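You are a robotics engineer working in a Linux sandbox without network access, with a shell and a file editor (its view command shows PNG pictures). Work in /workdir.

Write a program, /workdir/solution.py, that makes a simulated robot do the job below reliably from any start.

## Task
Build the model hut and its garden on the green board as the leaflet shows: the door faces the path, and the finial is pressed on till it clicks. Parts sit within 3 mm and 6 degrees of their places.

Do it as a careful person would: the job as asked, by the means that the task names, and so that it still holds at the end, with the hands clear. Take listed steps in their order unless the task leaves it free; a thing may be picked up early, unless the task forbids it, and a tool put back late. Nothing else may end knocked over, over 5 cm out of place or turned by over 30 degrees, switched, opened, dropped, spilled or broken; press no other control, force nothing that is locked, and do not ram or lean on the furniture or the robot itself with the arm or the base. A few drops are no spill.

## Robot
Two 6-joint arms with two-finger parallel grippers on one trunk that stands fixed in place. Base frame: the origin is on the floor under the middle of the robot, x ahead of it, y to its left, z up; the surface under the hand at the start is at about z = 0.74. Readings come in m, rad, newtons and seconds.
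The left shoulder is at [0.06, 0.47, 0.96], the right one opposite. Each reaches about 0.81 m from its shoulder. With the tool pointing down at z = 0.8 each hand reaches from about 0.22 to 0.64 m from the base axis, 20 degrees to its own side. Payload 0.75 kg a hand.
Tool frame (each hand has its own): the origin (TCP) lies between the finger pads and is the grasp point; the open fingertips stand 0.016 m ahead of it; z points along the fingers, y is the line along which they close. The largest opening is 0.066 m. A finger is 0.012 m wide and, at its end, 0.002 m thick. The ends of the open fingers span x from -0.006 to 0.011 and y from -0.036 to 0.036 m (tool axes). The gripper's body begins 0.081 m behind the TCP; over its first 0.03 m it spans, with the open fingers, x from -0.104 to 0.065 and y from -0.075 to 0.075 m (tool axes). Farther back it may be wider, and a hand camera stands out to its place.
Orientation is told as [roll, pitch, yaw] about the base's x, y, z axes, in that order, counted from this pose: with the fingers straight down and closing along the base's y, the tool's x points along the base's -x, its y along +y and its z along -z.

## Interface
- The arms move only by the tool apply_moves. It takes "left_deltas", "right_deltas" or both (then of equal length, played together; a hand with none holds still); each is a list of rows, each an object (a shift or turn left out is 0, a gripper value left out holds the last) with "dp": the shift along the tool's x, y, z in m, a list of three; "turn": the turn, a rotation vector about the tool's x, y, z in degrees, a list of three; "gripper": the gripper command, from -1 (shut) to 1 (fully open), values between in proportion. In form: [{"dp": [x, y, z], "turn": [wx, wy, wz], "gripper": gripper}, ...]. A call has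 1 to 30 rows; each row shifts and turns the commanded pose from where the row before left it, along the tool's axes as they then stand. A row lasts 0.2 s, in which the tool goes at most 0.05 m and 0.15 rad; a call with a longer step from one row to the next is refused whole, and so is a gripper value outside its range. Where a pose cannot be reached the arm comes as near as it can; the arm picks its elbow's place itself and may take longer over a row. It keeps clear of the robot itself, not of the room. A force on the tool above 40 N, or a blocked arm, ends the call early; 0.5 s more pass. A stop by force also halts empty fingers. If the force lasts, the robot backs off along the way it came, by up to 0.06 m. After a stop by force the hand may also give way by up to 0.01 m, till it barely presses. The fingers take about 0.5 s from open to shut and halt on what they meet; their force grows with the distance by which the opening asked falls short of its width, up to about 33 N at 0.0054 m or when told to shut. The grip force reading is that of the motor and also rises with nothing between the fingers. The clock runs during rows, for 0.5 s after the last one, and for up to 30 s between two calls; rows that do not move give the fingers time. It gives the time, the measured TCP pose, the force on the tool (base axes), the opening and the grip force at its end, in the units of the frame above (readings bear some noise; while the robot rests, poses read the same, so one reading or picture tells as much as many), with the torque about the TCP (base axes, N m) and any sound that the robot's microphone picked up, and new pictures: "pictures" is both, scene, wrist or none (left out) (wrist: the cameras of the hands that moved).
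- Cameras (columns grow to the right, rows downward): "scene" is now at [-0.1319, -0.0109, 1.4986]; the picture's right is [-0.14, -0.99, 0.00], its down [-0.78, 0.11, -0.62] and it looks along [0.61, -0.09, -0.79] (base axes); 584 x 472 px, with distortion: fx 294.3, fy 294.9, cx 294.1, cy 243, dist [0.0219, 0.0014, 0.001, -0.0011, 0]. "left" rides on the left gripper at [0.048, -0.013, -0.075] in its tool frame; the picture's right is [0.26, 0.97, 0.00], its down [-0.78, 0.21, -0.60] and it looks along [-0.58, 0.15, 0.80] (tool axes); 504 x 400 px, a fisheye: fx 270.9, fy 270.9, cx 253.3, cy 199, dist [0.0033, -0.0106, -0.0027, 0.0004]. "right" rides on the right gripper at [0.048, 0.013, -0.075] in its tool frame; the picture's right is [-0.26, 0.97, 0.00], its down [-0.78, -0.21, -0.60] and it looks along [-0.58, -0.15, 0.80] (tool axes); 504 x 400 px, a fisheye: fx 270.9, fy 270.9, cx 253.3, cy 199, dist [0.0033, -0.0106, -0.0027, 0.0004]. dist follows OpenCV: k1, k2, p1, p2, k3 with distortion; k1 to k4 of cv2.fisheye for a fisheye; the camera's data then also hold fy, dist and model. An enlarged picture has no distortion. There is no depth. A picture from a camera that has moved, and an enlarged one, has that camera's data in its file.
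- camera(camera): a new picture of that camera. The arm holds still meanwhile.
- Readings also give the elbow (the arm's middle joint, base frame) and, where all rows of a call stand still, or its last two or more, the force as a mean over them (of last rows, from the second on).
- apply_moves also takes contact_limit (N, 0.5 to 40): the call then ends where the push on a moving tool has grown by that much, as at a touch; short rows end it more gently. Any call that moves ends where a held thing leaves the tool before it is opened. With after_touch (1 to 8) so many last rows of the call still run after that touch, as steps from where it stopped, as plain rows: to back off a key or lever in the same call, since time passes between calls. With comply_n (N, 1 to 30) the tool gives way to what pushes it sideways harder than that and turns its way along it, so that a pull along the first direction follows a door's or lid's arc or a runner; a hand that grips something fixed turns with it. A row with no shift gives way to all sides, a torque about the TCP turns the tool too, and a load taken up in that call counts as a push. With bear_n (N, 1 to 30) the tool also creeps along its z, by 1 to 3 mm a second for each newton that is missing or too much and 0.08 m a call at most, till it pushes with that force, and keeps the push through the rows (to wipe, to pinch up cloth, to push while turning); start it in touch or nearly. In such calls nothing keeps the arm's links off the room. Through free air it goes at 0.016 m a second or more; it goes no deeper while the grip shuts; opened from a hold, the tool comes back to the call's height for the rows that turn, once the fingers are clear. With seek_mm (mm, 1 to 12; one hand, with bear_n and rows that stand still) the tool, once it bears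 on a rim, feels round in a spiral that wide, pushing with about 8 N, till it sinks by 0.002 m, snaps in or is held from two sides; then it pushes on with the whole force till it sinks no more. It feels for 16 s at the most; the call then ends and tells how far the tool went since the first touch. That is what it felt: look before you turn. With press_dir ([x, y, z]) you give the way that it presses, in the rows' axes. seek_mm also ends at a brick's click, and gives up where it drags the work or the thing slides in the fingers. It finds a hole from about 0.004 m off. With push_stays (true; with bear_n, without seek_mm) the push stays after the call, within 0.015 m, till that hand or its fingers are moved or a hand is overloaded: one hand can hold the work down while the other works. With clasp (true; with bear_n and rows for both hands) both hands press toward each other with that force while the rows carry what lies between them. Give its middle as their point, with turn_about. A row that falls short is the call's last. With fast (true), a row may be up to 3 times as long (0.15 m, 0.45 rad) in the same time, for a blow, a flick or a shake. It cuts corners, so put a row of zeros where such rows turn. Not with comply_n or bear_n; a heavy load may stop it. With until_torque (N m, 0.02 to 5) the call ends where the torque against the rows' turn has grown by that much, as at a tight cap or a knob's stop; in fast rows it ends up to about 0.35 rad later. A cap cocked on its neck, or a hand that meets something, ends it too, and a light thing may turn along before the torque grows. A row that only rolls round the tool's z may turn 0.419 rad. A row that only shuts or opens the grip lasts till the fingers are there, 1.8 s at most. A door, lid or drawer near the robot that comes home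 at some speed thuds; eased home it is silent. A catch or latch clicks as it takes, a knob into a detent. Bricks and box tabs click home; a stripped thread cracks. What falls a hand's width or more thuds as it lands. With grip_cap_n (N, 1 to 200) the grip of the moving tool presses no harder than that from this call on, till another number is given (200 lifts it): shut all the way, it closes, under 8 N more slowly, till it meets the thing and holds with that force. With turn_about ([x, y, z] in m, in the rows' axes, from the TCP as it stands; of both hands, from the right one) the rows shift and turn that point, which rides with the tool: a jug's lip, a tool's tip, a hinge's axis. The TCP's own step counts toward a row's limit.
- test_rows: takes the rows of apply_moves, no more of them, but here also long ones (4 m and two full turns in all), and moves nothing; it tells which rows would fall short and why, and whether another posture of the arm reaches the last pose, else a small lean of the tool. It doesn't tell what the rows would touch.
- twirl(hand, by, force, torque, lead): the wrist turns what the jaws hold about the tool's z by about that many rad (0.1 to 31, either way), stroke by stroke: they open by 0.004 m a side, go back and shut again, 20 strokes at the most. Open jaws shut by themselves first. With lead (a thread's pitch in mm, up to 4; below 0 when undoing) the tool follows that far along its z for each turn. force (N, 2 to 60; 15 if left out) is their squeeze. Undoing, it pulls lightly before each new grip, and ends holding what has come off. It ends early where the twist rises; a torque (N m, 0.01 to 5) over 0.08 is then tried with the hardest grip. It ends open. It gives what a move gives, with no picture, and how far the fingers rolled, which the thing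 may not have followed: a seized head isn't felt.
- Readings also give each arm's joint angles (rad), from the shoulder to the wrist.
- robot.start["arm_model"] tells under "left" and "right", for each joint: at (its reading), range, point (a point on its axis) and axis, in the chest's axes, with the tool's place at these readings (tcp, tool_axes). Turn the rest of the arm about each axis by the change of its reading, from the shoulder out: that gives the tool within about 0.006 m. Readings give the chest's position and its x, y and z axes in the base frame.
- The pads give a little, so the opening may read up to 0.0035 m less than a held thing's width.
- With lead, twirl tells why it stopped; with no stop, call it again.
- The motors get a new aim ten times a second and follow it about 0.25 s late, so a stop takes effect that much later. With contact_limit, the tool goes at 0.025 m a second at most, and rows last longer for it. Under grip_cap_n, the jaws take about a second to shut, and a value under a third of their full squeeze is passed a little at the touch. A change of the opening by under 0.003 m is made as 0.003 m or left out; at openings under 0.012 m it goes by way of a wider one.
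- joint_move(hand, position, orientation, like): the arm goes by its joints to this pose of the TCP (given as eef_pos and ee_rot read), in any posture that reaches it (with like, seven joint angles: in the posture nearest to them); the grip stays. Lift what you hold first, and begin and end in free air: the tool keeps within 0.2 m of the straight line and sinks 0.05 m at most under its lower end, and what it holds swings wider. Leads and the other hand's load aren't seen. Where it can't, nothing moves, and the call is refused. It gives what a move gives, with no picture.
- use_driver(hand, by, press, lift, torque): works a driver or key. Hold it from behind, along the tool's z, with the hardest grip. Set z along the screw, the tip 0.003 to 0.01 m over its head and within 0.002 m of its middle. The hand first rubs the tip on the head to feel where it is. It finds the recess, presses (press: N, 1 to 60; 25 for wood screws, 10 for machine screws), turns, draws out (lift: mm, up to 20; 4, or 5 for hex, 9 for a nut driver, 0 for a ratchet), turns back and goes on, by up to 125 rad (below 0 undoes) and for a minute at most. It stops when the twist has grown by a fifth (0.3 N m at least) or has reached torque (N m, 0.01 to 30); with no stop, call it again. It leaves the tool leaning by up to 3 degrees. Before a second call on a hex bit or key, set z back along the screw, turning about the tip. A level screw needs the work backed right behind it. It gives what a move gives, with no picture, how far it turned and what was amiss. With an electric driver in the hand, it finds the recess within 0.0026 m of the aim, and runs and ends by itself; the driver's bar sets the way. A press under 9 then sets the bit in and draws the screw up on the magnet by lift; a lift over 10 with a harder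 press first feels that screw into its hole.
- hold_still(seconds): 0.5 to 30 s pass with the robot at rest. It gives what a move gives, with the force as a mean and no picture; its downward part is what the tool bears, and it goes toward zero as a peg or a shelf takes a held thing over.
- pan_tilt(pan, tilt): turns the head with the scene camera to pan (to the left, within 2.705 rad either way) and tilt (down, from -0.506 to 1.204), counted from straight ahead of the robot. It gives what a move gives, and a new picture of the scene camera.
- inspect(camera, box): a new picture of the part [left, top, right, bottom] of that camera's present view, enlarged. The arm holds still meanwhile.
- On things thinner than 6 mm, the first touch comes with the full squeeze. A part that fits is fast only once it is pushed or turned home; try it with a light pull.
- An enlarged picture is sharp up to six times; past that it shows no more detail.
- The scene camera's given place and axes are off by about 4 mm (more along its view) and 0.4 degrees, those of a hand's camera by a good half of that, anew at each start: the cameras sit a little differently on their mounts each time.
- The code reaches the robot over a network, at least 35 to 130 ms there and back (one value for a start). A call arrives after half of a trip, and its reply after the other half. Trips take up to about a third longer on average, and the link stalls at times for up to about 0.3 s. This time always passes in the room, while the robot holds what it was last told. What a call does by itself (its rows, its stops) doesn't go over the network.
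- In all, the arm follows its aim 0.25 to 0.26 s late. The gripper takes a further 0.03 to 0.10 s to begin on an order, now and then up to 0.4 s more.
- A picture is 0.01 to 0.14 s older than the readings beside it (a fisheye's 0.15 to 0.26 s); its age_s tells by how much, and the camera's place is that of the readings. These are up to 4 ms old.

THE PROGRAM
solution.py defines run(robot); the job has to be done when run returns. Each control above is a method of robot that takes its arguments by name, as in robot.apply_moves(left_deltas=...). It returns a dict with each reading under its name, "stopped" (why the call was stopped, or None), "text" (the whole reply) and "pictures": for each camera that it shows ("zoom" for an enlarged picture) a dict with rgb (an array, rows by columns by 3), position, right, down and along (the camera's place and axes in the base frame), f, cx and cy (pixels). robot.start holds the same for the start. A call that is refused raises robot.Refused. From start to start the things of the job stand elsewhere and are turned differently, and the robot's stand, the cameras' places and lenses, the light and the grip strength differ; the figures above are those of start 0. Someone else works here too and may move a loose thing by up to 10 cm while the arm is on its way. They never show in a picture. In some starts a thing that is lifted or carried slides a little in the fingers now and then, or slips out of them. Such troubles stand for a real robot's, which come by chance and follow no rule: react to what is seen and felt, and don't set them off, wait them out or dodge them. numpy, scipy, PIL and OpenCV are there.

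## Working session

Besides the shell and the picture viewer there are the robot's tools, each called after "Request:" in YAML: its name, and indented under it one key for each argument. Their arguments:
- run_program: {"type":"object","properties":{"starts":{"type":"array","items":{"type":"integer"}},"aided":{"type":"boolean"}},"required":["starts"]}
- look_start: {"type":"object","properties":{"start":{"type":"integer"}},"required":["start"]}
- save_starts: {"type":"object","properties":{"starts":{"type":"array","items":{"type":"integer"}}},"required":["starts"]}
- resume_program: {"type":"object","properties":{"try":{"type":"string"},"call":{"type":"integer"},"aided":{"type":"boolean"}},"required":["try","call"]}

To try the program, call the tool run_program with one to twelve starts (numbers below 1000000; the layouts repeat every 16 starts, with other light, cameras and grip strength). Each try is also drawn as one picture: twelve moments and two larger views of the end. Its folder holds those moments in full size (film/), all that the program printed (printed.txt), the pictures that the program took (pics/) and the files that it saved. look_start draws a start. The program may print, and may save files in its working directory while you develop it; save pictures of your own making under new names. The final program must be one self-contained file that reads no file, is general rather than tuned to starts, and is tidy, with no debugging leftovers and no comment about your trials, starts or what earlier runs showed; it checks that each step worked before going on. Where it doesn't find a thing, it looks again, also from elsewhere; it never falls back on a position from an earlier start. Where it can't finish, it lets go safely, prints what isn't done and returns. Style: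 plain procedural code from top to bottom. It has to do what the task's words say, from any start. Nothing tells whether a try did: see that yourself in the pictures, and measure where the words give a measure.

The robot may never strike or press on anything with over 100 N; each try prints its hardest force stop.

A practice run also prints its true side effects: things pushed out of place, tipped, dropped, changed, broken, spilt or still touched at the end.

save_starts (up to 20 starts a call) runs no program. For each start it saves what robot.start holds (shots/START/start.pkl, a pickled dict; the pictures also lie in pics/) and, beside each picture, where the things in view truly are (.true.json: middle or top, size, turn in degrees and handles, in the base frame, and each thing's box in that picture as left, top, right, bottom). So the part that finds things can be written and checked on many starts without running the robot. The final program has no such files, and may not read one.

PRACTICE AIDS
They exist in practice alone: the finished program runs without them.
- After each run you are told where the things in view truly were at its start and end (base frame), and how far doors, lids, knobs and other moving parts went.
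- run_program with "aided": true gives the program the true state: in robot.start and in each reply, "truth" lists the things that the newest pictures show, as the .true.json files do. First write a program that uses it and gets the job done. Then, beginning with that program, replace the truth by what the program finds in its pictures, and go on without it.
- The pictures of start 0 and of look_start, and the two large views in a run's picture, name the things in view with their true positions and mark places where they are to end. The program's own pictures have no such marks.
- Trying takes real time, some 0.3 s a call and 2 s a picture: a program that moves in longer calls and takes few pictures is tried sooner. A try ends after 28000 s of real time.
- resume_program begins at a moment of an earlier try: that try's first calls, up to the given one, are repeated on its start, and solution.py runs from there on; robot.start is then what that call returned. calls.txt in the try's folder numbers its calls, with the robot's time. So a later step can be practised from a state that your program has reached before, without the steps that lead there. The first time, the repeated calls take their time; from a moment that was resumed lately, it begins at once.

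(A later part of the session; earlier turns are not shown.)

Request:
run_program:
  starts: [2079,2072,2067,2074,2071,2065,2095,2088]

```text
start 2079: the program ran to its end; ended at 2114 s after 1436 calls; force stops 0; side effects: none; picture: runs/042_start2079/film.png
truly, at the start (base frame, m): green garden board middle [0.521, 0.098, 0.75], turned 11.0 degrees; grooved corner post middle [0.62, 0.495, 0.784], turned -90.0 degrees; grooved corner post middle [0.62, 0.435, 0.784], turned -90.0 degrees; grooved corner post middle [0.62, 0.375, 0.784], turned -90.0 degrees; grooved corner post middle [0.62, 0.315, 0.784], turned -90.0 degrees; plain wall panel middle [0.555, 0.35, 0.779], turned -90.0 degrees; window wall panel middle [0.49, 0.46, 0.779], turned -90.0 degrees; window wall panel middle [0.555, 0.46, 0.779], turned -90.0 degrees; door wall panel middle [0.49, 0.35, 0.779], turned -90.0 degrees; large roof tier middle [0.595, -0.156, 0.765], turned -93.0 degrees; medium roof tier middle [0.431, -0.141, 0.761], turned -93.0 degrees; small roof tier middle [0.39, -0.275, 0.763], turned -93.0 degrees; tree trunk middle [0.632, -0.298, 0.791], turned -93.0 degrees; wide tree crown middle [0.499, -0.292, 0.756], turned -93.0 degrees; small tree crown middle [0.575, -0.295, 0.758], turned -93.0 degrees; rain barrel middle [0.37, 0.46, 0.765], turned -90.0 degrees
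truly, at the end (base frame, m): green garden board middle [0.498, 0.091, 0.75], turned -13.0 degrees; grooved corner post middle [0.425, 0.1, 0.79], turned 77.0 degrees; grooved corner post middle [0.443, 0.175, 0.79], turned 77.0 degrees; grooved corner post middle [0.5, 0.082, 0.79], turned 77.0 degrees; window wall panel middle [0.434, 0.136, 0.795], turned -103.0 degrees; door wall panel middle [0.462, 0.091, 0.795], turned -14.0 degrees; large roof tier middle [0.471, 0.129, 0.843], turned -106.0 degrees; medium roof tier middle [0.471, 0.129, 0.867], turned -177.0 degrees; small roof tier middle [0.472, 0.128, 0.889], turned -164.0 degrees; tree trunk middle [0.598, 0.121, 0.797], turned 88.0 degrees; wide tree crown middle [0.597, 0.121, 0.817], turned 130.0 degrees; small tree crown middle [0.598, 0.121, 0.843], turned -118.0 degrees; rain barrel middle [0.557, 0.054, 0.771], turned -162.0 degrees; picket fence middle [0.39, 0.035, 0.771], turned 167.0 degrees; picket fence middle [0.504, 0.007, 0.771], turned -14.0 degrees; picket fence middle [0.569, -0.008, 0.771], turned -13.0 degrees
The hut and its garden are built.

start 2072: the program ran to its end; ended at 2101 s after 1388 calls; force stops 0; side effects: none; picture: runs/042_start2072/film.png
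truly, at the start (base frame, m): green garden board middle [0.446, 0.059, 0.75], turned -2.0 degrees; grooved corner post middle [0.573, 0.445, 0.784], turned -91.0 degrees; grooved corner post middle [0.572, 0.385, 0.784], turned -91.0 degrees; grooved corner post middle [0.572, 0.326, 0.784], turned -91.0 degrees; grooved corner post middle [0.571, 0.266, 0.784], turned -91.0 degrees; plain wall panel middle [0.506, 0.301, 0.779], turned -91.0 degrees; window wall panel middle [0.443, 0.412, 0.779], turned -91.0 degrees; window wall panel middle [0.508, 0.411, 0.779], turned -91.0 degrees; door wall panel middle [0.441, 0.302, 0.779], turned -91.0 degrees; large roof tier middle [0.555, -0.2, 0.765], turned -101.0 degrees; medium roof tier middle [0.394, -0.163, 0.761], turned -101.0 degrees; small roof tier middle [0.335, -0.29, 0.763], turned -101.0 degrees; tree trunk middle [0.572, -0.347, 0.791], turned -101.0 degrees; wide tree crown middle [0.441, -0.321, 0.756], turned -101.0 degrees; small tree crown middle [0.516, -0.335, 0.758], turned -101.0 degrees; rain barrel middle [0.323, 0.414, 0.765], turned -91.0 degrees
truly, at the end (base frame, m): green garden board middle [0.417, 0.062, 0.75], turned 2.0 degrees; grooved corner post middle [0.345, 0.051, 0.79], turned -179.0 degrees; grooved corner post middle [0.342, 0.127, 0.79], turned -179.0 degrees; grooved corner post middle [0.42, 0.053, 0.79], turned -88.0 degrees; window wall panel middle [0.343, 0.089, 0.795], turned -89.0 degrees; door wall panel middle [0.383, 0.053, 0.795], turned 1.0 degrees; large roof tier middle [0.382, 0.091, 0.843], turned -134.0 degrees; medium roof tier middle [0.381, 0.092, 0.867], turned 151.0 degrees; small roof tier middle [0.382, 0.091, 0.889], turned -149.0 degrees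; tree trunk middle [0.506, 0.116, 0.797], turned -119.0 degrees; wide tree crown middle [0.506, 0.116, 0.817], turned 32.0 degrees; small tree crown middle [0.505, 0.115, 0.843], turned -104.0 degrees; rain barrel middle [0.483, 0.042, 0.771], turned -73.0 degrees; picket fence middle [0.327, -0.021, 0.771], turned 2.0 degrees; picket fence middle [0.444, -0.018, 0.771], turned -178.0 degrees; picket fence middle [0.511, -0.016, 0.771], turned 2.0 degrees
The hut and its garden are built.

start 2067: the program ran to its end; ended at 1593 s after 1157 calls; force stops 0; side effects: none; picture: runs/042_start2067/film.png
truly, at the start (base frame, m): green garden board middle [0.376, -0.059, 0.75], turned -87.0 degrees; grooved corner post middle [0.52, 0.345, 0.784], turned -90.0 degrees; grooved corner post middle [0.52, 0.285, 0.784], turned -90.0 degrees; grooved corner post middle [0.52, 0.225, 0.784], turned -90.0 degrees; grooved corner post middle [0.52, 0.165, 0.784], turned -90.0 degrees; plain wall panel middle [0.455, 0.2, 0.779], turned -90.0 degrees; window wall panel middle [0.39, 0.31, 0.779], turned -90.0 degrees; window wall panel middle [0.455, 0.31, 0.779], turned -90.0 degrees; door wall panel middle [0.39, 0.2, 0.779], turned -90.0 degrees; large roof tier middle [0.485, -0.3, 0.765], turned -90.0 degrees; medium roof tier middle [0.32, -0.295, 0.761], turned -90.0 degrees; small roof tier middle [0.287, -0.431, 0.763], turned -90.0 degrees; tree trunk middle [0.53, -0.44, 0.791], turned -90.0 degrees; wide tree crown middle [0.397, -0.441, 0.756], turned -90.0 degrees; small tree crown middle [0.473, -0.44, 0.758], turned -90.0 degrees; rain barrel middle [0.27, 0.31, 0.765], turned -90.0 degrees
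truly, at the end (base frame, m): green garden board middle [0.376, -0.059, 0.75], turned -87.0 degrees; grooved corner post middle [0.365, 0.014, 0.79], turned -88.0 degrees; grooved corner post middle [0.441, 0.018, 0.79], turned 93.0 degrees; grooved corner post middle [0.369, -0.062, 0.79], turned 3.0 degrees; grooved corner post middle [0.445, -0.058, 0.79], turned -87.0 degrees; window wall panel middle [0.406, -0.06, 0.795], turned 3.0 degrees; door wall panel middle [0.366, -0.025, 0.795], turned -87.0 degrees; large roof tier middle [0.403, -0.023, 0.843], turned -118.0 degrees; medium roof tier middle [0.403, -0.023, 0.867], turned -149.0 degrees; small roof tier middle [0.404, -0.023, 0.889], turned 137.0 degrees; tree trunk middle [0.432, -0.146, 0.797], turned -104.0 degrees; wide tree crown middle [0.432, -0.146, 0.817], turned -88.0 degrees; small tree crown middle [0.432, -0.147, 0.843], turned 125.0 degrees; rain barrel middle [0.358, -0.126, 0.771], turned -72.0 degrees; picket fence middle [0.292, 0.03, 0.771], turned 93.0 degrees; picket fence middle [0.297, -0.087, 0.771], turned 93.0 degrees
The hut and its garden are built.

start 2074: the program ran to its end; ended at 1569 s after 1239 calls; force stops 0; side effects: none; picture: runs/042_start2074/film.png
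truly, at the start (base frame, m): green garden board middle [0.484, 0.0, 0.75], turned 26.0 degrees; grooved corner post middle [0.57, 0.395, 0.784], turned -90.0 degrees; grooved corner post middle [0.57, 0.335, 0.784], turned -90.0 degrees; grooved corner post middle [0.57, 0.275, 0.784], turned -90.0 degrees; grooved corner post middle [0.57, 0.215, 0.784], turned -90.0 degrees; plain wall panel middle [0.505, 0.25, 0.779], turned -90.0 degrees; window wall panel middle [0.44, 0.36, 0.779], turned -90.0 degrees; window wall panel middle [0.505, 0.36, 0.779], turned -90.0 degrees; door wall panel middle [0.44, 0.25, 0.779], turned -90.0 degrees; large roof tier middle [0.533, -0.247, 0.765], turned -87.0 degrees; medium roof tier middle [0.368, -0.25, 0.761], turned -87.0 degrees; small roof tier middle [0.341, -0.387, 0.763], turned -87.0 degrees; tree trunk middle [0.584, -0.385, 0.791], turned -87.0 degrees; wide tree crown middle [0.452, -0.392, 0.756], turned -87.0 degrees; small tree crown middle [0.527, -0.388, 0.758], turned -87.0 degrees; rain barrel middle [0.32, 0.36, 0.765], turned -90.0 degrees
truly, at the end (base frame, m): green garden board middle [0.453, 0.01, 0.75], turned 5.0 degrees; grooved corner post middle [0.382, -0.005, 0.79], turned -85.0 degrees; grooved corner post middle [0.374, 0.071, 0.79], turned -85.0 degrees; grooved corner post middle [0.458, 0.002, 0.79], turned -85.0 degrees; window wall panel middle [0.378, 0.032, 0.795], turned -84.0 degrees; door wall panel middle [0.421, -0.001, 0.795], turned 6.0 degrees; large roof tier middle [0.417, 0.037, 0.843], turned 171.0 degrees; medium roof tier middle [0.417, 0.037, 0.867], turned 170.0 degrees; small roof tier middle [0.417, 0.036, 0.889], turned 155.0 degrees; tree trunk middle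 [0.538, 0.07, 0.797], turned -22.0 degrees; wide tree crown middle [0.346, -0.113, 0.764], turned -134.0 degrees; small tree crown middle [0.528, -0.388, 0.758], turned -87.0 degrees; rain barrel middle [0.32, 0.36, 0.765], turned -90.0 degrees; picket fence middle [0.375, 0.388, 0.765], turned -90.0 degrees; picket fence middle [0.375, 0.305, 0.765], turned -90.0 degrees; picket fence middle [0.375, 0.222, 0.765], turned -90.0 degrees
Not done: wide crown, small crown, fence, fence, fence, barrel

start 2071: the program ran to its end; ended at 1763 s after 1204 calls; force stops 0; side effects: none; picture: runs/042_start2071/film.png
truly, at the start (base frame, m): green garden board middle [0.507, 0.002, 0.75], turned -89.0 degrees; grooved corner post middle [0.62, 0.395, 0.784], turned -90.0 degrees; grooved corner post middle [0.62, 0.335, 0.784], turned -90.0 degrees; grooved corner post middle [0.62, 0.275, 0.784], turned -90.0 degrees; grooved corner post middle [0.62, 0.215, 0.784], turned -90.0 degrees; plain wall panel middle [0.555, 0.25, 0.779], turned -90.0 degrees; window wall panel middle [0.49, 0.36, 0.779], turned -90.0 degrees; window wall panel middle [0.555, 0.36, 0.779], turned -90.0 degrees; door wall panel middle [0.49, 0.25, 0.779], turned -90.0 degrees; large roof tier middle [0.596, -0.268, 0.765], turned -97.0 degrees; medium roof tier middle [0.433, -0.244, 0.761], turned -97.0 degrees; small roof tier middle [0.385, -0.376, 0.763], turned -97.0 degrees; tree trunk middle [0.625, -0.412, 0.791], turned -97.0 degrees; wide tree crown middle [0.493, -0.398, 0.756], turned -97.0 degrees; small tree crown middle [0.568, -0.406, 0.758], turned -97.0 degrees; rain barrel middle [0.37, 0.36, 0.765], turned -90.0 degrees
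truly, at the end (base frame, m): green garden board middle [0.482, 0.011, 0.75], turned -85.0 degrees; grooved corner post middle [0.468, 0.083, 0.79], turned -85.0 degrees; grooved corner post middle [0.544, 0.089, 0.79], turned -86.0 degrees; grooved corner post middle [0.475, 0.007, 0.79], turned -175.0 degrees; grooved corner post middle [0.55, 0.013, 0.79], turned -85.0 degrees; window wall panel middle [0.512, 0.01, 0.795], turned 4.0 degrees; door wall panel middle [0.471, 0.046, 0.795], turned -85.0 degrees; large roof tier middle [0.509, 0.049, 0.843], turned -130.0 degrees; medium roof tier middle [0.509, 0.049, 0.867], turned -175.0 degrees; small roof tier middle [0.508, 0.049, 0.889], turned 170.0 degrees; tree trunk middle [0.542, -0.075, 0.797], turned -100.0 degrees; wide tree crown middle [0.542, -0.075, 0.817], turned -177.0 degrees; small tree crown middle [0.541, -0.075, 0.843], turned 154.0 degrees; rain barrel middle [0.466, -0.057, 0.771], turned 49.0 degrees; picket fence middle [0.395, 0.095, 0.771], turned -85.0 degrees; picket fence middle [0.405, -0.02, 0.771], turned 95.0 degrees
The hut and its garden are built.

start 2065: the program ran to its end; ended at 2129 s after 1419 calls; force stops 0; side effects: none; picture: runs/042_start2065/film.png
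truly, at the start (base frame, m): green garden board middle [0.452, 0.008, 0.75], turned -8.0 degrees; grooved corner post middle [0.52, 0.395, 0.784], turned -90.0 degrees; grooved corner post middle [0.52, 0.335, 0.784], turned -90.0 degrees; grooved corner post middle [0.52, 0.275, 0.784], turned -90.0 degrees; grooved corner post middle [0.52, 0.215, 0.784], turned -90.0 degrees; plain wall panel middle [0.455, 0.25, 0.779], turned -90.0 degrees; window wall panel middle [0.39, 0.36, 0.779], turned -90.0 degrees; window wall panel middle [0.455, 0.36, 0.779], turned -90.0 degrees; door wall panel middle [0.39, 0.25, 0.779], turned -90.0 degrees; large roof tier middle [0.485, -0.231, 0.765], turned -93.0 degrees; medium roof tier middle [0.32, -0.217, 0.761], turned -93.0 degrees; small roof tier middle [0.28, -0.352, 0.763], turned -93.0 degrees; tree trunk middle [0.523, -0.373, 0.791], turned -93.0 degrees; wide tree crown middle [0.39, -0.367, 0.756], turned -93.0 degrees; small tree crown middle [0.466, -0.37, 0.758], turned -93.0 degrees; rain barrel middle [0.27, 0.36, 0.765], turned -90.0 degrees
truly, at the end (base frame, m): green garden board middle [0.452, 0.008, 0.75], turned -8.0 degrees; grooved corner post middle [0.379, 0.01, 0.79], turned -98.0 degrees; grooved corner post middle [0.389, 0.086, 0.79], turned -99.0 degrees; grooved corner post middle [0.454, -0.001, 0.79], turned -8.0 degrees; window wall panel middle [0.384, 0.047, 0.795], turned -98.0 degrees; door wall panel middle [0.417, 0.004, 0.795], turned -8.0 degrees; large roof tier middle [0.422, 0.042, 0.843], turned 172.0 degrees; medium roof tier middle [0.422, 0.043, 0.867], turned 142.0 degrees; small roof tier middle [0.422, 0.043, 0.889], turned 157.0 degrees; wide tree crown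 middle [0.548, 0.047, 0.817], turned -68.0 degrees; small tree crown middle [0.548, 0.047, 0.843], turned 21.0 degrees; rain barrel middle [0.514, -0.023, 0.771], turned -140.0 degrees; picket fence middle [0.35, -0.058, 0.771], turned -8.0 degrees; picket fence middle [0.465, -0.075, 0.771], turned 172.0 degrees; picket fence middle [0.532, -0.085, 0.771], turned -8.0 degrees; roof finial middle [0.422, 0.043, 0.909], turned -40.0 degrees
The hut and its garden are built.

start 2095: the program ran to its end; ended at 2209 s after 1453 calls; force stops 0; side effects: none; picture: runs/042_start2095/film.png
truly, at the start (base frame, m): green garden board middle [0.521, 0.099, 0.75], turned 11.0 degrees; grooved corner post middle [0.62, 0.495, 0.784], turned -90.0 degrees; grooved corner post middle [0.62, 0.435, 0.784], turned -90.0 degrees; grooved corner post middle [0.62, 0.375, 0.784], turned -90.0 degrees; grooved corner post middle [0.62, 0.315, 0.784], turned -90.0 degrees; plain wall panel middle [0.555, 0.35, 0.779], turned -90.0 degrees; window wall panel middle [0.49, 0.46, 0.779], turned -90.0 degrees; window wall panel middle [0.555, 0.46, 0.779], turned -90.0 degrees; door wall panel middle [0.49, 0.35, 0.779], turned -90.0 degrees; large roof tier middle [0.595, -0.156, 0.765], turned -93.0 degrees; medium roof tier middle [0.431, -0.141, 0.761], turned -93.0 degrees; small roof tier middle [0.39, -0.275, 0.763], turned -93.0 degrees; tree trunk middle [0.632, -0.298, 0.791], turned -93.0 degrees; wide tree crown middle [0.499, -0.291, 0.756], turned -93.0 degrees; small tree crown middle [0.575, -0.295, 0.758], turned -93.0 degrees; rain barrel middle [0.37, 0.46, 0.765], turned -90.0 degrees
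truly, at the end (base frame, m): green garden board middle [0.501, 0.098, 0.75], turned -11.0 degrees; grooved corner post middle [0.428, 0.103, 0.79], turned 80.0 degrees; grooved corner post middle [0.442, 0.178, 0.79], turned 79.0 degrees; grooved corner post middle [0.503, 0.089, 0.79], turned 79.0 degrees; window wall panel middle [0.435, 0.141, 0.795], turned -102.0 degrees; door wall panel middle [0.464, 0.096, 0.795], turned -10.0 degrees; large roof tier middle [0.472, 0.134, 0.843], turned -127.0 degrees; medium roof tier middle [0.472, 0.133, 0.867], turned 174.0 degrees; small roof tier middle [0.472, 0.133, 0.889], turned -171.0 degrees; tree trunk middle [0.599, 0.132, 0.797], turned 86.0 degrees; wide tree crown middle [0.599, 0.132, 0.817], turned 52.0 degrees; small tree crown middle [0.599, 0.132, 0.843], turned 68.0 degrees; rain barrel middle [0.561, 0.064, 0.771], turned 23.0 degrees; picket fence middle [0.395, 0.036, 0.771], turned 169.0 degrees; picket fence middle [0.51, 0.014, 0.771], turned -11.0 degrees; picket fence middle [0.576, 0.002, 0.771], turned -11.0 degrees
The hut and its garden are built.

start 2088: the program ran to its end; ended at 2062 s after 1424 calls; force stops 0; side effects: none; picture: runs/042_start2088/film.png
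truly, at the start (base frame, m): green garden board middle [0.446, 0.059, 0.75], turned -2.0 degrees; grooved corner post middle [0.573, 0.445, 0.784], turned -91.0 degrees; grooved corner post middle [0.572, 0.385, 0.784], turned -91.0 degrees; grooved corner post middle [0.572, 0.326, 0.784], turned -91.0 degrees; grooved corner post middle [0.571, 0.266, 0.784], turned -91.0 degrees; plain wall panel middle [0.506, 0.301, 0.779], turned -91.0 degrees; window wall panel middle [0.443, 0.412, 0.779], turned -91.0 degrees; window wall panel middle [0.508, 0.411, 0.779], turned -91.0 degrees; door wall panel middle [0.441, 0.302, 0.779], turned -91.0 degrees; large roof tier middle [0.555, -0.2, 0.765], turned -101.0 degrees; medium roof tier middle [0.394, -0.163, 0.761], turned -101.0 degrees; small roof tier middle [0.335, -0.29, 0.763], turned -101.0 degrees; tree trunk middle [0.572, -0.347, 0.791], turned -101.0 degrees; wide tree crown middle [0.441, -0.321, 0.756], turned -101.0 degrees; small tree crown middle [0.516, -0.335, 0.758], turned -101.0 degrees; rain barrel middle [0.323, 0.414, 0.765], turned -91.0 degrees
truly, at the end (base frame, m): green garden board middle [0.405, 0.033, 0.75], turned -1.0 degrees; grooved corner post middle [0.332, 0.026, 0.79], turned 179.0 degrees; grooved corner post middle [0.333, 0.102, 0.79], turned 179.0 degrees; grooved corner post middle [0.409, 0.025, 0.79], turned -91.0 degrees; window wall panel middle [0.333, 0.065, 0.795], turned -91.0 degrees; door wall panel middle [0.371, 0.025, 0.795], turned -1.0 degrees; large roof tier middle [0.37, 0.065, 0.843], turned -165.0 degrees; medium roof tier middle [0.371, 0.064, 0.867], turned 165.0 degrees; small roof tier middle [0.371, 0.064, 0.889], turned -179.0 degrees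; tree trunk middle [0.496, 0.084, 0.797], turned -136.0 degrees; wide tree crown middle [0.496, 0.084, 0.817], turned -170.0 degrees; small tree crown middle [0.496, 0.084, 0.843], turned -151.0 degrees; rain barrel middle [0.471, 0.01, 0.771], turned -89.0 degrees; picket fence middle [0.312, -0.045, 0.771], turned -1.0 degrees; picket fence middle [0.429, -0.047, 0.771], turned 179.0 degrees; picket fence middle [0.496, -0.048, 0.771], turned -1.0 degrees
The hut and its garden are built.
```

```bash
cd /workdir; python3 dev/s.py 042 | cut -c1-230; echo; tail -60 runs/042_start2074/printed.txt | cut -c1-220
```

```text
2065 po po po po do wi wi pl la me sm fiP trv tr2 wiv wi smv sm fe fev fe fev fe bav ba | t2129  OK
2067 po po po po do wi wi pl la me sm fiP tr wi sm0 sm fe fe fe bav ba | t1593  OK
    152 c806 R small crown/-12: F155 GRASPFAIL w55.9 F160 F163 <164 seek True small crown[472.4 -351.7 744.0][-0.0 0.0 -0.2]> {!FAIL}
    goal left[470.5 0.4 739.9][-0.0 0.0 -89.2]
    slide  [482.2 10.5 740.0][0.0 0.0 -87.1]
2071 bo0 po po po po do wi wi pl la me sm fiP tr wi sm fe fe fe2 bav ba | t1763  OK
    goal left[409.8 59.4 739.8][0.0 -0.0 -1.7]
    slide  [414.7 64.1 740.0][0.0 0.0 0.4]
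2072 bo0 po po po po do wi wi pl la me sm fiP trv tr wiv wi smv sm fe fev fe fev fe bav ba | t2101 fi[0.4 -0.0 2.1] OK
    goal left[449.6 -2.7 739.8][0.0 -0.0 1.7]
    slide  [454.4 3.1 740.0][0.0 0.0 2.6]
2074 bo0 po po po po do wi wi pl la me sm fiP trv tr wiv wi0 wi0 | t1560  Not done: wide crown, small crown, fence, fence, fence, barrel
    161 c871 L wide crown/-36: {stopped in row 4 (left hand): the held thing left the tool; the comman} False [225.1 114.0 2.5] <169 seek True wide crown[356.2 -63.5 760.0][-0.0 -0.0 0.3]> {!FAIL}
    169 c904 L wide crown/-36: {stopped in row 5 (left hand): the held thing left the tool; the comman} False [231.0 144.4 3.2] F179 F182 F185 F188 F191 F194 F197 F200 F203 F206 <207 seek False wide crown[360.2 -77.2 760.0][0.0 0.
    goal left[443.2 104.5 739.9][-0.0 0.0 -12.2]
    slide  [436.4 101.9 740.0][0.0 0.0 -13.3]
    goal left[508.2 104.5 739.9][-0.1 0.1 -12.5]
    slide  [503.6 102.2 740.0][0.0 0.0 -13.0]
2079 bo0 po po po po do wi wi pl la me sm fiP trv tr wiv wi smv sm fe fev fe fe ba0 bav ba fi0 | t2114  OK
    236 c1254 L barrel/-6: F239 GRASPFAIL w41.8 F244 F247 <249 seek True barrel[374.7 384.4 744.0][0.0 0.0 0.0]> {!FAIL}
    256 c1317 R barrel/-42: s1 True [0.2 0.2 0.2] F268
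    goal left[409.3 39.0 739.8][0.0 -0.0 -1.7]
    slide  [402.2 34.2 740.0][0.0 0.0 -1.5]
2088 bo0 po po po po do wi wi pl la me sm fiP fi0 trv tr wi0 wiv wi smv sm fe fev fe fev fe bav ba | t2062  OK
    162 c847 R wide crown/-6: F165 GRASPFAIL w65.5 <170 seek True wide crown[423.3 -263.6 744.0][-0.0 -0.0 0.0]> {!FAIL}
    goal left[442.3 105.5 739.8][-0.0 0.0 -12.1]
    slide  [443.7 111.5 740.0][0.0 0.0 -11.6]
    goal left[507.4 107.0 739.9][-0.1 0.1 -9.5]
    slide  [506.0 105.1 740.0][0.0 0.0 -10.4]
2095 bo0 po po po po do wi wi pl la me sm fiP trv tr wiv wi smv sm fe fev fe fe bav ba fi0 | t2208  OK
    240 c1320 R barrel/-48: s1 True [0.4 0.3 0.3] F252

Not done: wide crown, small crown, fence, fence, fence, barrel
```

View /workdir/runs/042_start2074/film.png

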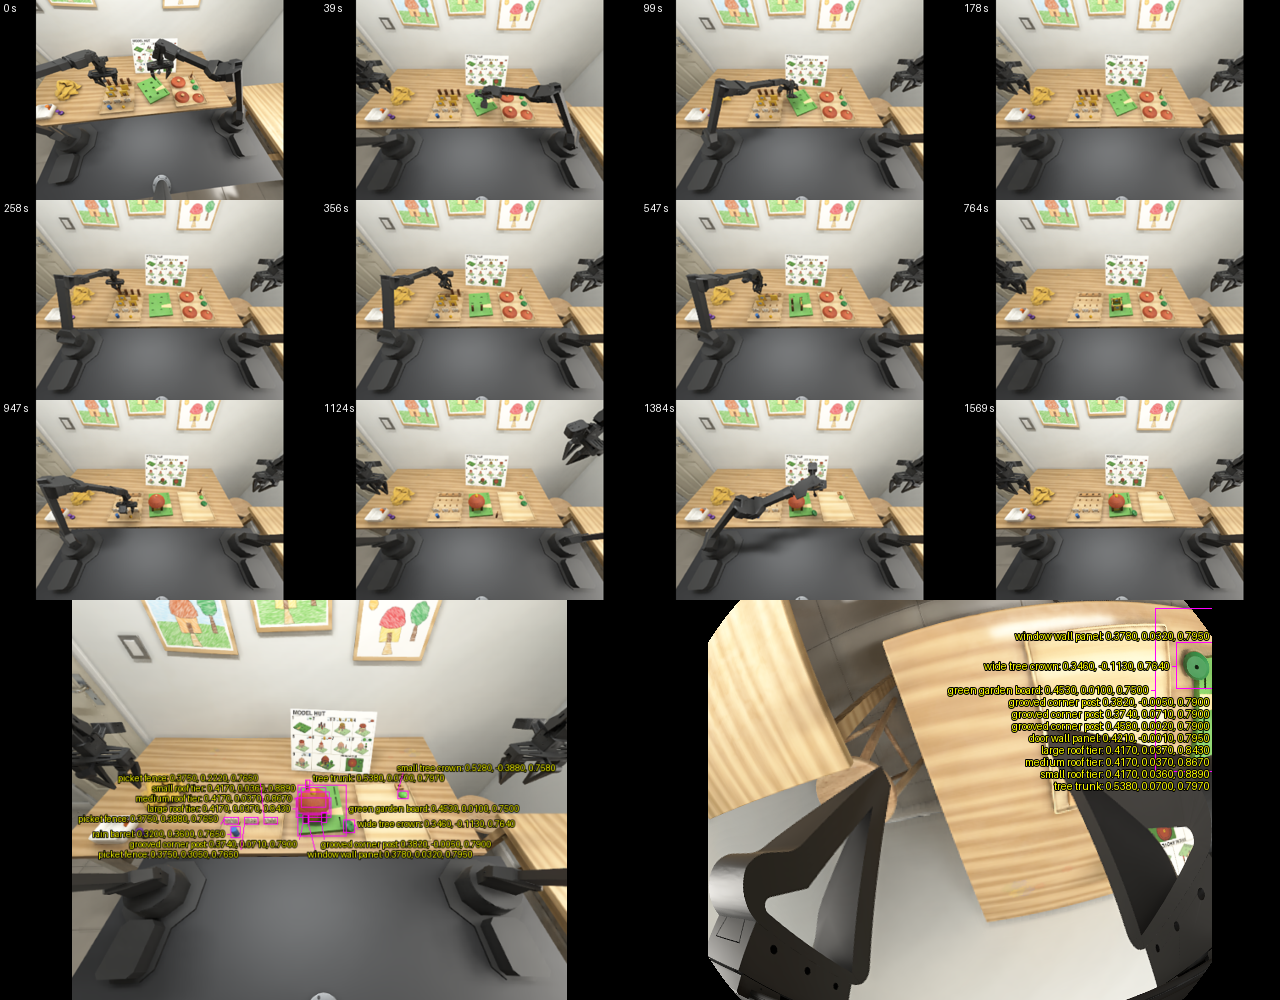

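```bash
cd /workdir; ls runs/042_start2074 | head -20 | tr '\n' ' '; echo; python3 dev/s.py 042 full 2>/dev/null | grep -A60 "^2074" | grep -E "wi|tr" | cut -c1-420 | tail -12
```

```text
calls.txt f001_0.jpg f002_0.jpg f003_0.jpg f004_0.jpg f005_0.jpg f006_0.jpg f007_0.jpg f008_0.jpg f009_0.jpg f010_0.jpg f011_0.jpg f012_0.jpg f013_0.jpg f014_0.jpg f015_0.jpg f016_0.jpg f017_0.jpg f018_0.jpg f019_0.jpg 
    146 c829 R wide crown/-18: via s1 True [1.5 -0.0 0.0]
    161 c871 L wide crown/-36: {stopped in row 4 (left hand): the held thing left the tool; the comman} False [225.1 114.0 2.5] <169 seek True wide crown[356.2 -63.5 760.0][-0.0 -0.0 0.3]> {!FAIL}
    169 c904 L wide crown/-36: {stopped in row 5 (left hand): the held thing left the tool; the comman} False [231.0 144.4 3.2] F179 F182 F185 F188 F191 F194 F197 F200 F203 F206 <207 seek False wide crown[360.2 -77.2 760.0][0.0 0.0 0.6]> {!FAIL} F209 F212 F215 F218 F221 F224 F227 F230 F233 F236 F239 <239 seek False wide crown[360.2 -77.2 760.0][0.0 0.0 0.6]> {!FAIL} F242 F245 F248 F251 F254 F257 F260 F263 F266 F269 <
2079 bo0 po po po po do wi wi pl la me sm fiP trv tr wiv wi smv sm fe fev fe fe ba0 bav ba fi0 | t2114  OK
    72 c344 L window wall/-12: s2 True [0.2 -0.2 0.3]
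    82 c415 L window wall/-12: s3 True [0.3 0.1 0.8]
    140 c759 R trunk/-18: via s1 True [1.2 0.1 0.1]
    147 c806 L trunk/-0: s0 True [0.2 -0.3 0.2]
    154 c851 R wide crown/-6: via s2 True [0.7 0.2 0.1]
    161 c895 L wide crown/-30: s3 True [0.9 0.3 0.1]
2088 bo0 po po po po do wi wi pl la me sm fiP fi0 trv tr wi0 wiv wi smv sm fe fev fe fev fe bav ba | t2062  OK
    72 c335 L window wall/-6: s2 True [0.2 0.1 0.4]
```

```bash
cd /workdir; cat src/h_handle.py
```

```text
# ---------------------------------------------------------------- looking from close by

def shaken(world, thing, shift, turn):
    """Allows for a thing having slid on what it stands on (mm, degrees)."""
    loosen(world, thing, adjoint(pose(turn=placed(thing)[:3, :3].T)) @ doubt((shift, shift, 0.0), (0.0, 0.0, turn)))


def slid(world, arm, shift, turn):
    """Allows for the held part having slid between the pads (mm, degrees)."""
    part = arm['holds']
    in_hand = doubt(shift * np.array([1, 0.1, 1]), turn * np.array([0.15, 1, 0.15]))
    loosen(world, part, adjoint(inverse(part['T'])) @ in_hand)


def seat(world, step, part):
    """Believes a part to be in its seat, give or take the play that it has there."""
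    loose = 1.3 if part['name'] == 'large roof' else 0.5
    put(world, part, step['base'], step['T'], doubt((loose, loose, 0.8), 0.3 if 'roof' in part['name'] else 1.0))


def jostled(world, step):
    """Allows for what a touch at this step's seat does to the board and to the parts nearby."""
    shaken(world, root_of(step['base']), 1.0, 0.3)
    for other in world['steps']:
        if other['part'] is not None and length((home_of(other) - home_of(step))[:2, 3]) < 60 * MM:
            seat(world, other, other['part'])


def look(world, arm, part, base, point, radius):
    """Looks at a spot with the hand's camera and the scene camera; tells whether the part and the base are there.
    While they match the pictures poorly, they are sought again as if they had moved farther."""
    views = [take(world, arm['camera']), take(world, arm['camera'], point, radius),
             take(world, world['head'], point, 0.14)]
    needed = without([part, base], None)
    start = remember(world)
    best = 0.0, start
    for more in (0.0, 3.0, 8.0):
        recall(world, start)
        if part is arm['holds']:
            slid(world, arm, more, 2 * more)
        else:
            loosen(world, part, doubt(more * np.array([1, 1, 0.5]), more))
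        if base is not None:
            shaken(world, root_of(base), more, more / 3)
        if fit(world, views, known(world), needed):
            score = min(thing['share'] for thing in needed) - 0.018 * more
            best = (score, remember(world)) if score > best[0] else best
        if best[0] > 0.75:
            break
    recall(world, best[1])
    return best[1] is not start


def look_at(world, arm, part, base=None):
    return look(world, arm, part, base, middle_of(part), part['reach'] + 0.015)


# ---------------------------------------------------------------- fine moves

def glide(world, arm, goal, point, above, pace=4.0):
    """Creeps up or down till a point of the hand is a height above where the goal has it, keeping over the goal."""
    for _ in range(4 + int(abs(error_of(arm, goal, point)[2] + above) / (pace * MM))):
        shift = error_of(arm, goal, point)[:3] + UP * above
        if abs(shift[2]) < (0.7 + 0.1 * above / MM) * MM:
            break
        shift[2] = np.clip(shift[2], -pace * MM, pace * MM)
        if not creep(world, arm, shift, point):
            return False
    return True


def trim(world, arm, goal, point):
    """Creeps sideways till a point of the hand is over where the goal has it."""
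    for _ in range(4):
        shift = error_of(arm, goal, point)[:3] * (1, 1, 0)
        if length(shift) < 0.8 * MM or not creep(world, arm, shift, point):
            break


def lined_up(arm, goal):
    error = error_of(arm, goal, np.zeros(3))
    return length(error[3:]) < 1.5 * DEG and length(error[:2]) < 4 * MM


def line_up(world, arm, goal, above):
    """Brings the hand over the goal. It comes from higher up and a little rolled, so that all joints are under way."""
    over = shifted(goal, UP * above)
    if not lined_up(arm, goal):
        height = max(placed(arm['hand'])[2, 3] - over[2, 3], 4 * MM)
        if not follow(world, arm, straight(arm, placed(arm['hand']), shifted(over, UP * height)), 15.0):
            return False
    before = shifted(over, UP * 5 * MM) @ pose(turn=rot_z(1.5 * DEG))
    return follow(world, arm, straight(arm, placed(arm['hand']), before) + [None, true_joints(arm, over)], 10.0)


def go_up(world, arm, height):
    T = placed(arm['hand'])
    return follow(world, arm, straight(arm, T, shifted(T, UP * height)), 15.0)


# ---------------------------------------------------------------- taking a part

def holding(arm):
    return arm['holds'] is not None and abs(arm['opening'] - arm['width'] + 1) < 3


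def grasp(world, arm, part, grip, width):
    """Closes the hand on a part, if that is found about where it was believed to be."""
    arm['width'], centre, planned = width, np.zeros(3), placed(part) @ grip
    park(world, other_arm(world, arm))
    if not (set_grip(world, arm, opening_for(width)) and travel(world, arm, shifted(planned, UP * (HOVER + 0.01)))):
        return False
    shaken(world, root_of(part), 1.0, 0.3)
    if not (look_at(world, arm, part) and length((placed(part) @ grip - planned)[:3, 3]) < 12 * MM
            and line_up(world, arm, placed(part) @ grip, 0.014) and look_at(world, arm, part)):
        return False
    goal = placed(part) @ grip
    if not glide(world, arm, goal, centre, 0.0, 5.0):
        return False
    for _ in range(3):
        error = error_of(arm, goal, centre)[:3]
        if abs(error @ goal[:3, 1]) > 0.6 * MM or length(error) > 1.8 * MM:
            creep(world, arm, error, centre)
    set_grip(world, arm, 0.0)
    if abs(arm['opening'] - width + 1) > 3:
        return False
    shaken(world, root_of(part), 2.0, 0.7)
    off = step_of(inverse(placed(arm['hand'])) @ placed(part) @ grip) * (1, 0, 1, 0, 1, 0)
    spread = adjoint(grip) @ doubt((1.2, 0.3, 1.2), (0.4, 1.5, 0.6))
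    put(world, part, arm['hand'], step_pose(off) @ inverse(grip), spread)
    arm['holds'] = part
    return True


def lift(world, arm):
    """Draws the held part straight up out of whatever it stands in."""
    part = arm['holds']
    return (glide(world, arm, placed(arm['hand']), part['T'][:3, 3], part['sunk'] + 0.007, 5.0)
            and go_up(world, arm, 0.017) and holding(arm) and look_at(world, arm, part))


# ---------------------------------------------------------------- setting a part in its place

def mouth_of(step):
    """The part's pose where it begins to enter. Posts that guide it count as they really stand."""
    T = shifted(seat_of(step), UP * step['depth'])
    if not step['guides']:
        return T
    due = np.array([T[:3, 3] + 0.79 * (seat_of(guide) - T)[:3, 3] * (1, 1, 0) for guide in step['guides']])
    off = np.array([carry(placed(guide['part']) @ inverse(seat_of(guide)), point)
                    for guide, point in zip(step['guides'], due)]) - due
    arms = due - due.mean(0)
    turn = np.cross(arms, off)[:, 2].sum() / (arms ** 2).sum()
    return pose(T[:3, 3] + off.mean(0), rot_z(turn) @ T[:3, :3])


def has_slid(world, arm):
    """Looks whether the held part has moved in the fingers. If it hasn't, the belief stays as it was."""
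    part, belief = arm['holds'], remember(world)
    before = part['T']
    slid(world, arm, 1.5, 2.0)
    look_at(world, arm, part)
    change = step_of(inverse(before) @ part['T'])
    if length(change[:3]) > 2.5 * MM or length(change[3:5]) > 5 * DEG:
        return True
    recall(world, belief)
    return False


PUSHES = (0.0, 1.0, 2.5, 2.5, 2.5, 4.0)


def sink(world, arm, mouth, home, foot, depth):
    """Comes down softly on the mouth and goes on towards home, pressing a little harder while the part doesn't move.
    A part that has caught on the rim turns in the fingers instead, which is looked for early on a long way.
    It ends just short of the bottom, for a push on that would drag the work sideways. Gives the way that is left."""
    for _ in range(10):
        shift = error_of(arm, mouth, foot)[:3]
        if shift[2] > -1.5 * MM:
            break
        free = shift[2] < -5 * MM or length(shift[:2]) < 0.8 * MM
        shift[2] = -3 * MM if shift[2] < -7 * MM else -2 * MM if free else -MM
        creep(world, arm, shift, foot)
    short, stuck = min(0.2 * depth, 1.4 * MM + 0.03 * depth), 0
    checks = [way for way in (2.5 * MM, 9 * MM, 22 * MM) if way < depth - 12 * MM]
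    while True:
        shift = error_of(arm, mouth, foot)[:3]
        left, inside = depth - shift[2], shift[2] > 3.5 * MM
        if left < short + 0.8 * MM or stuck >= (1 if left < short + 2 * MM else len(PUSHES)):
            return left
        if checks and shift[2] > checks[0] and checks.pop(0) and has_slid(world, arm):
            return left
        down = 1.5 * MM if stuck else min(left - short, (6 if inside else 3) * MM)
        wiggle = rot_z(2.1 * stuck)[:, 0] * 0.7 * MM * (stuck > 2)
        aside = (0.7 * error_of(arm, home, foot)[:3] if inside else shift) + wiggle
        moved = creep(world, arm, aside * (1, 1, 0) - UP * down, foot, PUSHES[stuck])
        stuck = 0 if moved and error_of(arm, mouth, foot)[2] - shift[2] > 0.7 * MM else stuck + 1


def miss_of(step, part):
    """How far a part's foot is beside its home and above it, and by how much the part is turned or leans."""
    T = inverse(home_of(step)) @ placed(part)
    period = SYMMETRY.get(part['name'], 2 * np.pi)
    return length(T[:2, 3]), T[2, 3], max(lean(T), abs(wrapped(heading(T), period)) if period else 0.0)


def seated(step, part):
    beside, above, turn = miss_of(step, part)
    return beside < (2.6 if step['depth'] else 15) * MM and abs(above) < 3 * MM and turn < 5 * DEG


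# Where a part is tried, in mm along and across the hand camera's line of sight; along it the pictures tell least.
DITHER = [(0.0, 0.0), (0.0, 0.0), (1.0, 0.4), (-1.0, 0.4), (0.0, -0.7), (1.9, -0.2), (-1.9, -0.2)]


def guides_stand(step):
    """Tells whether the last look showed the posts beside a seat, as far as they were in sight."""
    return all(guide['part']['share'] > 0.3 or guide['part']['count'] < 30 for guide in step['guides'])


def aim(world, arm, step, spin, aside):
    """Holds the part over its mouth and looks at both; tells whether they are seen."""
    part = arm['holds']
    for _ in range(3):
        line_up(world, arm, shifted(mouth_of(step), aside) @ spin @ inverse(part['T']), 0.011)
        shaken(world, root_of(step['base']), 0.4, 0.1)
        slid(world, arm, 0.4, 0.5)
        if not (holding(arm) and look(world, arm, part, step['base'], mouth_of(step)[:3, 3], step['view'])):
            return False
        if lined_up(arm, mouth_of(step) @ spin @ inverse(part['T'])):
            break
    return guides_stand(step)


def insert(world, arm, step, spin):
    """Brings the held part into its seat. If it sticks on the way, it is lifted and tried again a little aside."""
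    part, enough = arm['holds'], 2.2 * MM + min(0.2 * step['depth'], 8 * MM)
    for along, across in DITHER:
        aside = rot_z(heading(placed(arm['hand']))) @ (along * MM, across * MM, 0)
        if not aim(world, arm, step, spin, aside):
            return False
        hold, foot = spin @ inverse(part['T']), part['T'][:3, 3]
        mouth = shifted(mouth_of(step), aside) @ hold
        left = sink(world, arm, mouth, home_of(step) @ hold, foot, step['depth'])
        jostled(world, step)
        if left < enough and holding(arm):
            slid(world, arm, 1.5, 1.0)
            look_at(world, arm, part)
            if miss_of(step, part)[1] < enough + MM:
                if step['depth']:
                    trim(world, arm, home_of(step) @ spin @ inverse(part['T']), part['T'][:3, 3])
                return holding(arm)
        glide(world, arm, mouth, foot, 0.011, 6.0)
        jostled(world, step)
        slid(world, arm, 2.0, 3.0)
    return False


def steady(world, arm, step, part):
    """A thin part that is to stand free may tip against a finger. It is gripped and let go till it stays upright."""
    gripped = inverse(part['T'])[:3, 3]
    for _ in range(8):
        put(world, part, step['base'], step['T'], doubt((1.5, 1.5, 0.3), (3, 3, 1.5)))
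        if look_at(world, arm, part) and abs(carry(inverse(placed(arm['hand'])) @ placed(part), gripped)[1]) < 4.5 * MM:
            return
        set_grip(world, arm, 0.0)
        set_grip(world, arm, opening_for(arm['width']))


def release(world, arm, step):
    """Opens the fingers, takes the hand up and looks whether the part and the posts beside it sit as they should."""
    part, arm['holds'] = arm['holds'], None
    set_grip(world, arm, opening_for(arm['width']))
    if not step['depth'] and arm['width'] < 10:
        steady(world, arm, step, part)
    go_up(world, arm, HOVER)
    jostled(world, step)
    if step['depth']:
        seat(world, step, part)
    else:
        put(world, part, step['base'], step['T'], doubt((2, 2, 0.3), (0.3, 0.3, 2)))
    part['sunk'] = step['depth']
    return (look_at(world, arm, part, root_of(step['base'])) and seated(step, part) and guides_stand(step)
            and all(miss_of(guide, guide['part'])[2] < 2.5 * DEG for guide in step['guides']))


def spin_for(world, arm, step):
    """Of the ways in which the held part may be turned in its seat, the one that suits the hand best, if any does."""
    part = arm['holds']
    grip = inverse(part['T'])
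    options = ranked(arm, part['name'], seat_of(step), grip, step['depth'] + 0.02)
    at = best_end(world, arm, part, options, grip, opening_for(arm['width']), obstacles(world, arm))[1]
    return None if at is None else inverse(seat_of(step)) @ at


def place(world, arm, step):
    """Takes the held part to its place; tells whether it sits there."""
    part, spin = arm['holds'], spin_for(world, arm, step)
    if spin is None or not travel(world, arm, shifted(mouth_of(step), UP * 0.028) @ spin @ inverse(part['T'])):
        return False
    shaken(world, root_of(step['base']), 1.5, 0.5)
    slid(world, arm, 1.5, 2.0)
    return (holding(arm) and look(world, arm, part, step['base'], mouth_of(step)[:3, 3], step['view'] + 0.02)
            and insert(world, arm, step, spin) and release(world, arm, step))


# ---------------------------------------------------------------- the finial

TIP = UP * FINGERTIP * MM


def plan_press(world, finial):
    """An arm and its hand's pose in the finial's frame, with a fingertip on either shoulder of the cone.
    An arm yields towards its own shoulder when it pushes, so the fingers close along that line and can't slide off."""
    choices = []
    for arm, tilt, at in product(world['arms'], np.radians(np.arange(-28, 29, 4)), alike('finial', placed(finial))):
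        between = np.array([0, -4.8 * np.sin(tilt), 28.0 - 7.5 * np.cos(tilt)]) * MM
        T = at @ pose(between, rot_x(tilt) @ FINGERS_DOWN) @ pose(-TIP)
        askew = unit((T[:3, 3] - arm['shoulder'])[:2]) @ T[:2, 0]
        away = length(error_of(arm, T, TIP) * (1, 1, 1, 0.1, 0.1, 0.1))
        cost = reach_cost(arm, T, 0.02) + (tilt / 0.3) ** 2 + 6 * askew ** 2 + away
        choices.append((cost, arm, inverse(placed(finial)) @ T))
    return min(choices, key=lambda choice: choice[0])[1:]


def press(world, step):
    """Presses on the finial, harder and harder, till it clicks."""
    finial = step['part']
    arm, grip = plan_press(world, finial)
    park(world, other_arm(world, arm))
    travel(world, arm, shifted(placed(finial) @ grip, UP * 0.035))
    set_grip(world, arm, 12.0)
    line_up(world, arm, placed(finial) @ grip, 0.018)
    shaken(world, world['board'], 1.0, 0.3)
    if not look(world, arm, finial, world['board'], middle_of(finial), 0.035):
        return
    goal = placed(finial) @ grip
    glide(world, arm, goal, TIP, 0.0015, 3.0)
    trim(world, arm, goal, TIP)
    outward = unit((goal[:3, 3] - arm['shoulder']) * (1, 1, 0))
    for push in (2, 6, 10, 14, 18, 22, 26, 30):
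        shift = error_of(arm, goal, TIP)[:3] * (1, 1, 0) + outward * 0.08 * push * MM - UP * MM
        if not creep(world, arm, shift, TIP, push) or 'snap' in world['sounds']:
            break
    creep(world, arm, error_of(arm, goal, TIP)[:3] * (1, 1, 0), TIP, push / 3)
    glide(world, arm, goal, TIP, 0.012, 6.0)
    go_up(world, arm, 0.02)
    set_grip(world, arm, 40.0)
    jostled(world, step)
    look(world, arm, finial, world['board'], middle_of(finial) - UP * 0.03, 0.08)


def centre_roofs(world, step):
    """The roofs have play on the walls, and the press may have shifted them; they are moved back by the finial."""
    finial = step['part']
    for _ in range(2):
        if max(miss_of(other, other['part'])[0] for other in world['steps'] if other['part'] is not None
               and rides_on(finial, other['part'])) < 2 * MM:
            return
        _, arm, grip, width = plan(world, finial, placed(finial), placed(finial), 0.0)
        if arm is None:
            return
        if grasp(world, arm, finial, grip, width):
            look_at(world, arm, finial, world['board'])
            foot = finial['T'][:3, 3]
            trim(world, arm, shifted(placed(arm['hand']), 1.3 * (home_of(step) - placed(finial))[:3, 3]), foot)
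            release(world, arm, step)
        else:
            set_grip(world, arm, opening_for(width))
            go_up(world, arm, HOVER)
```

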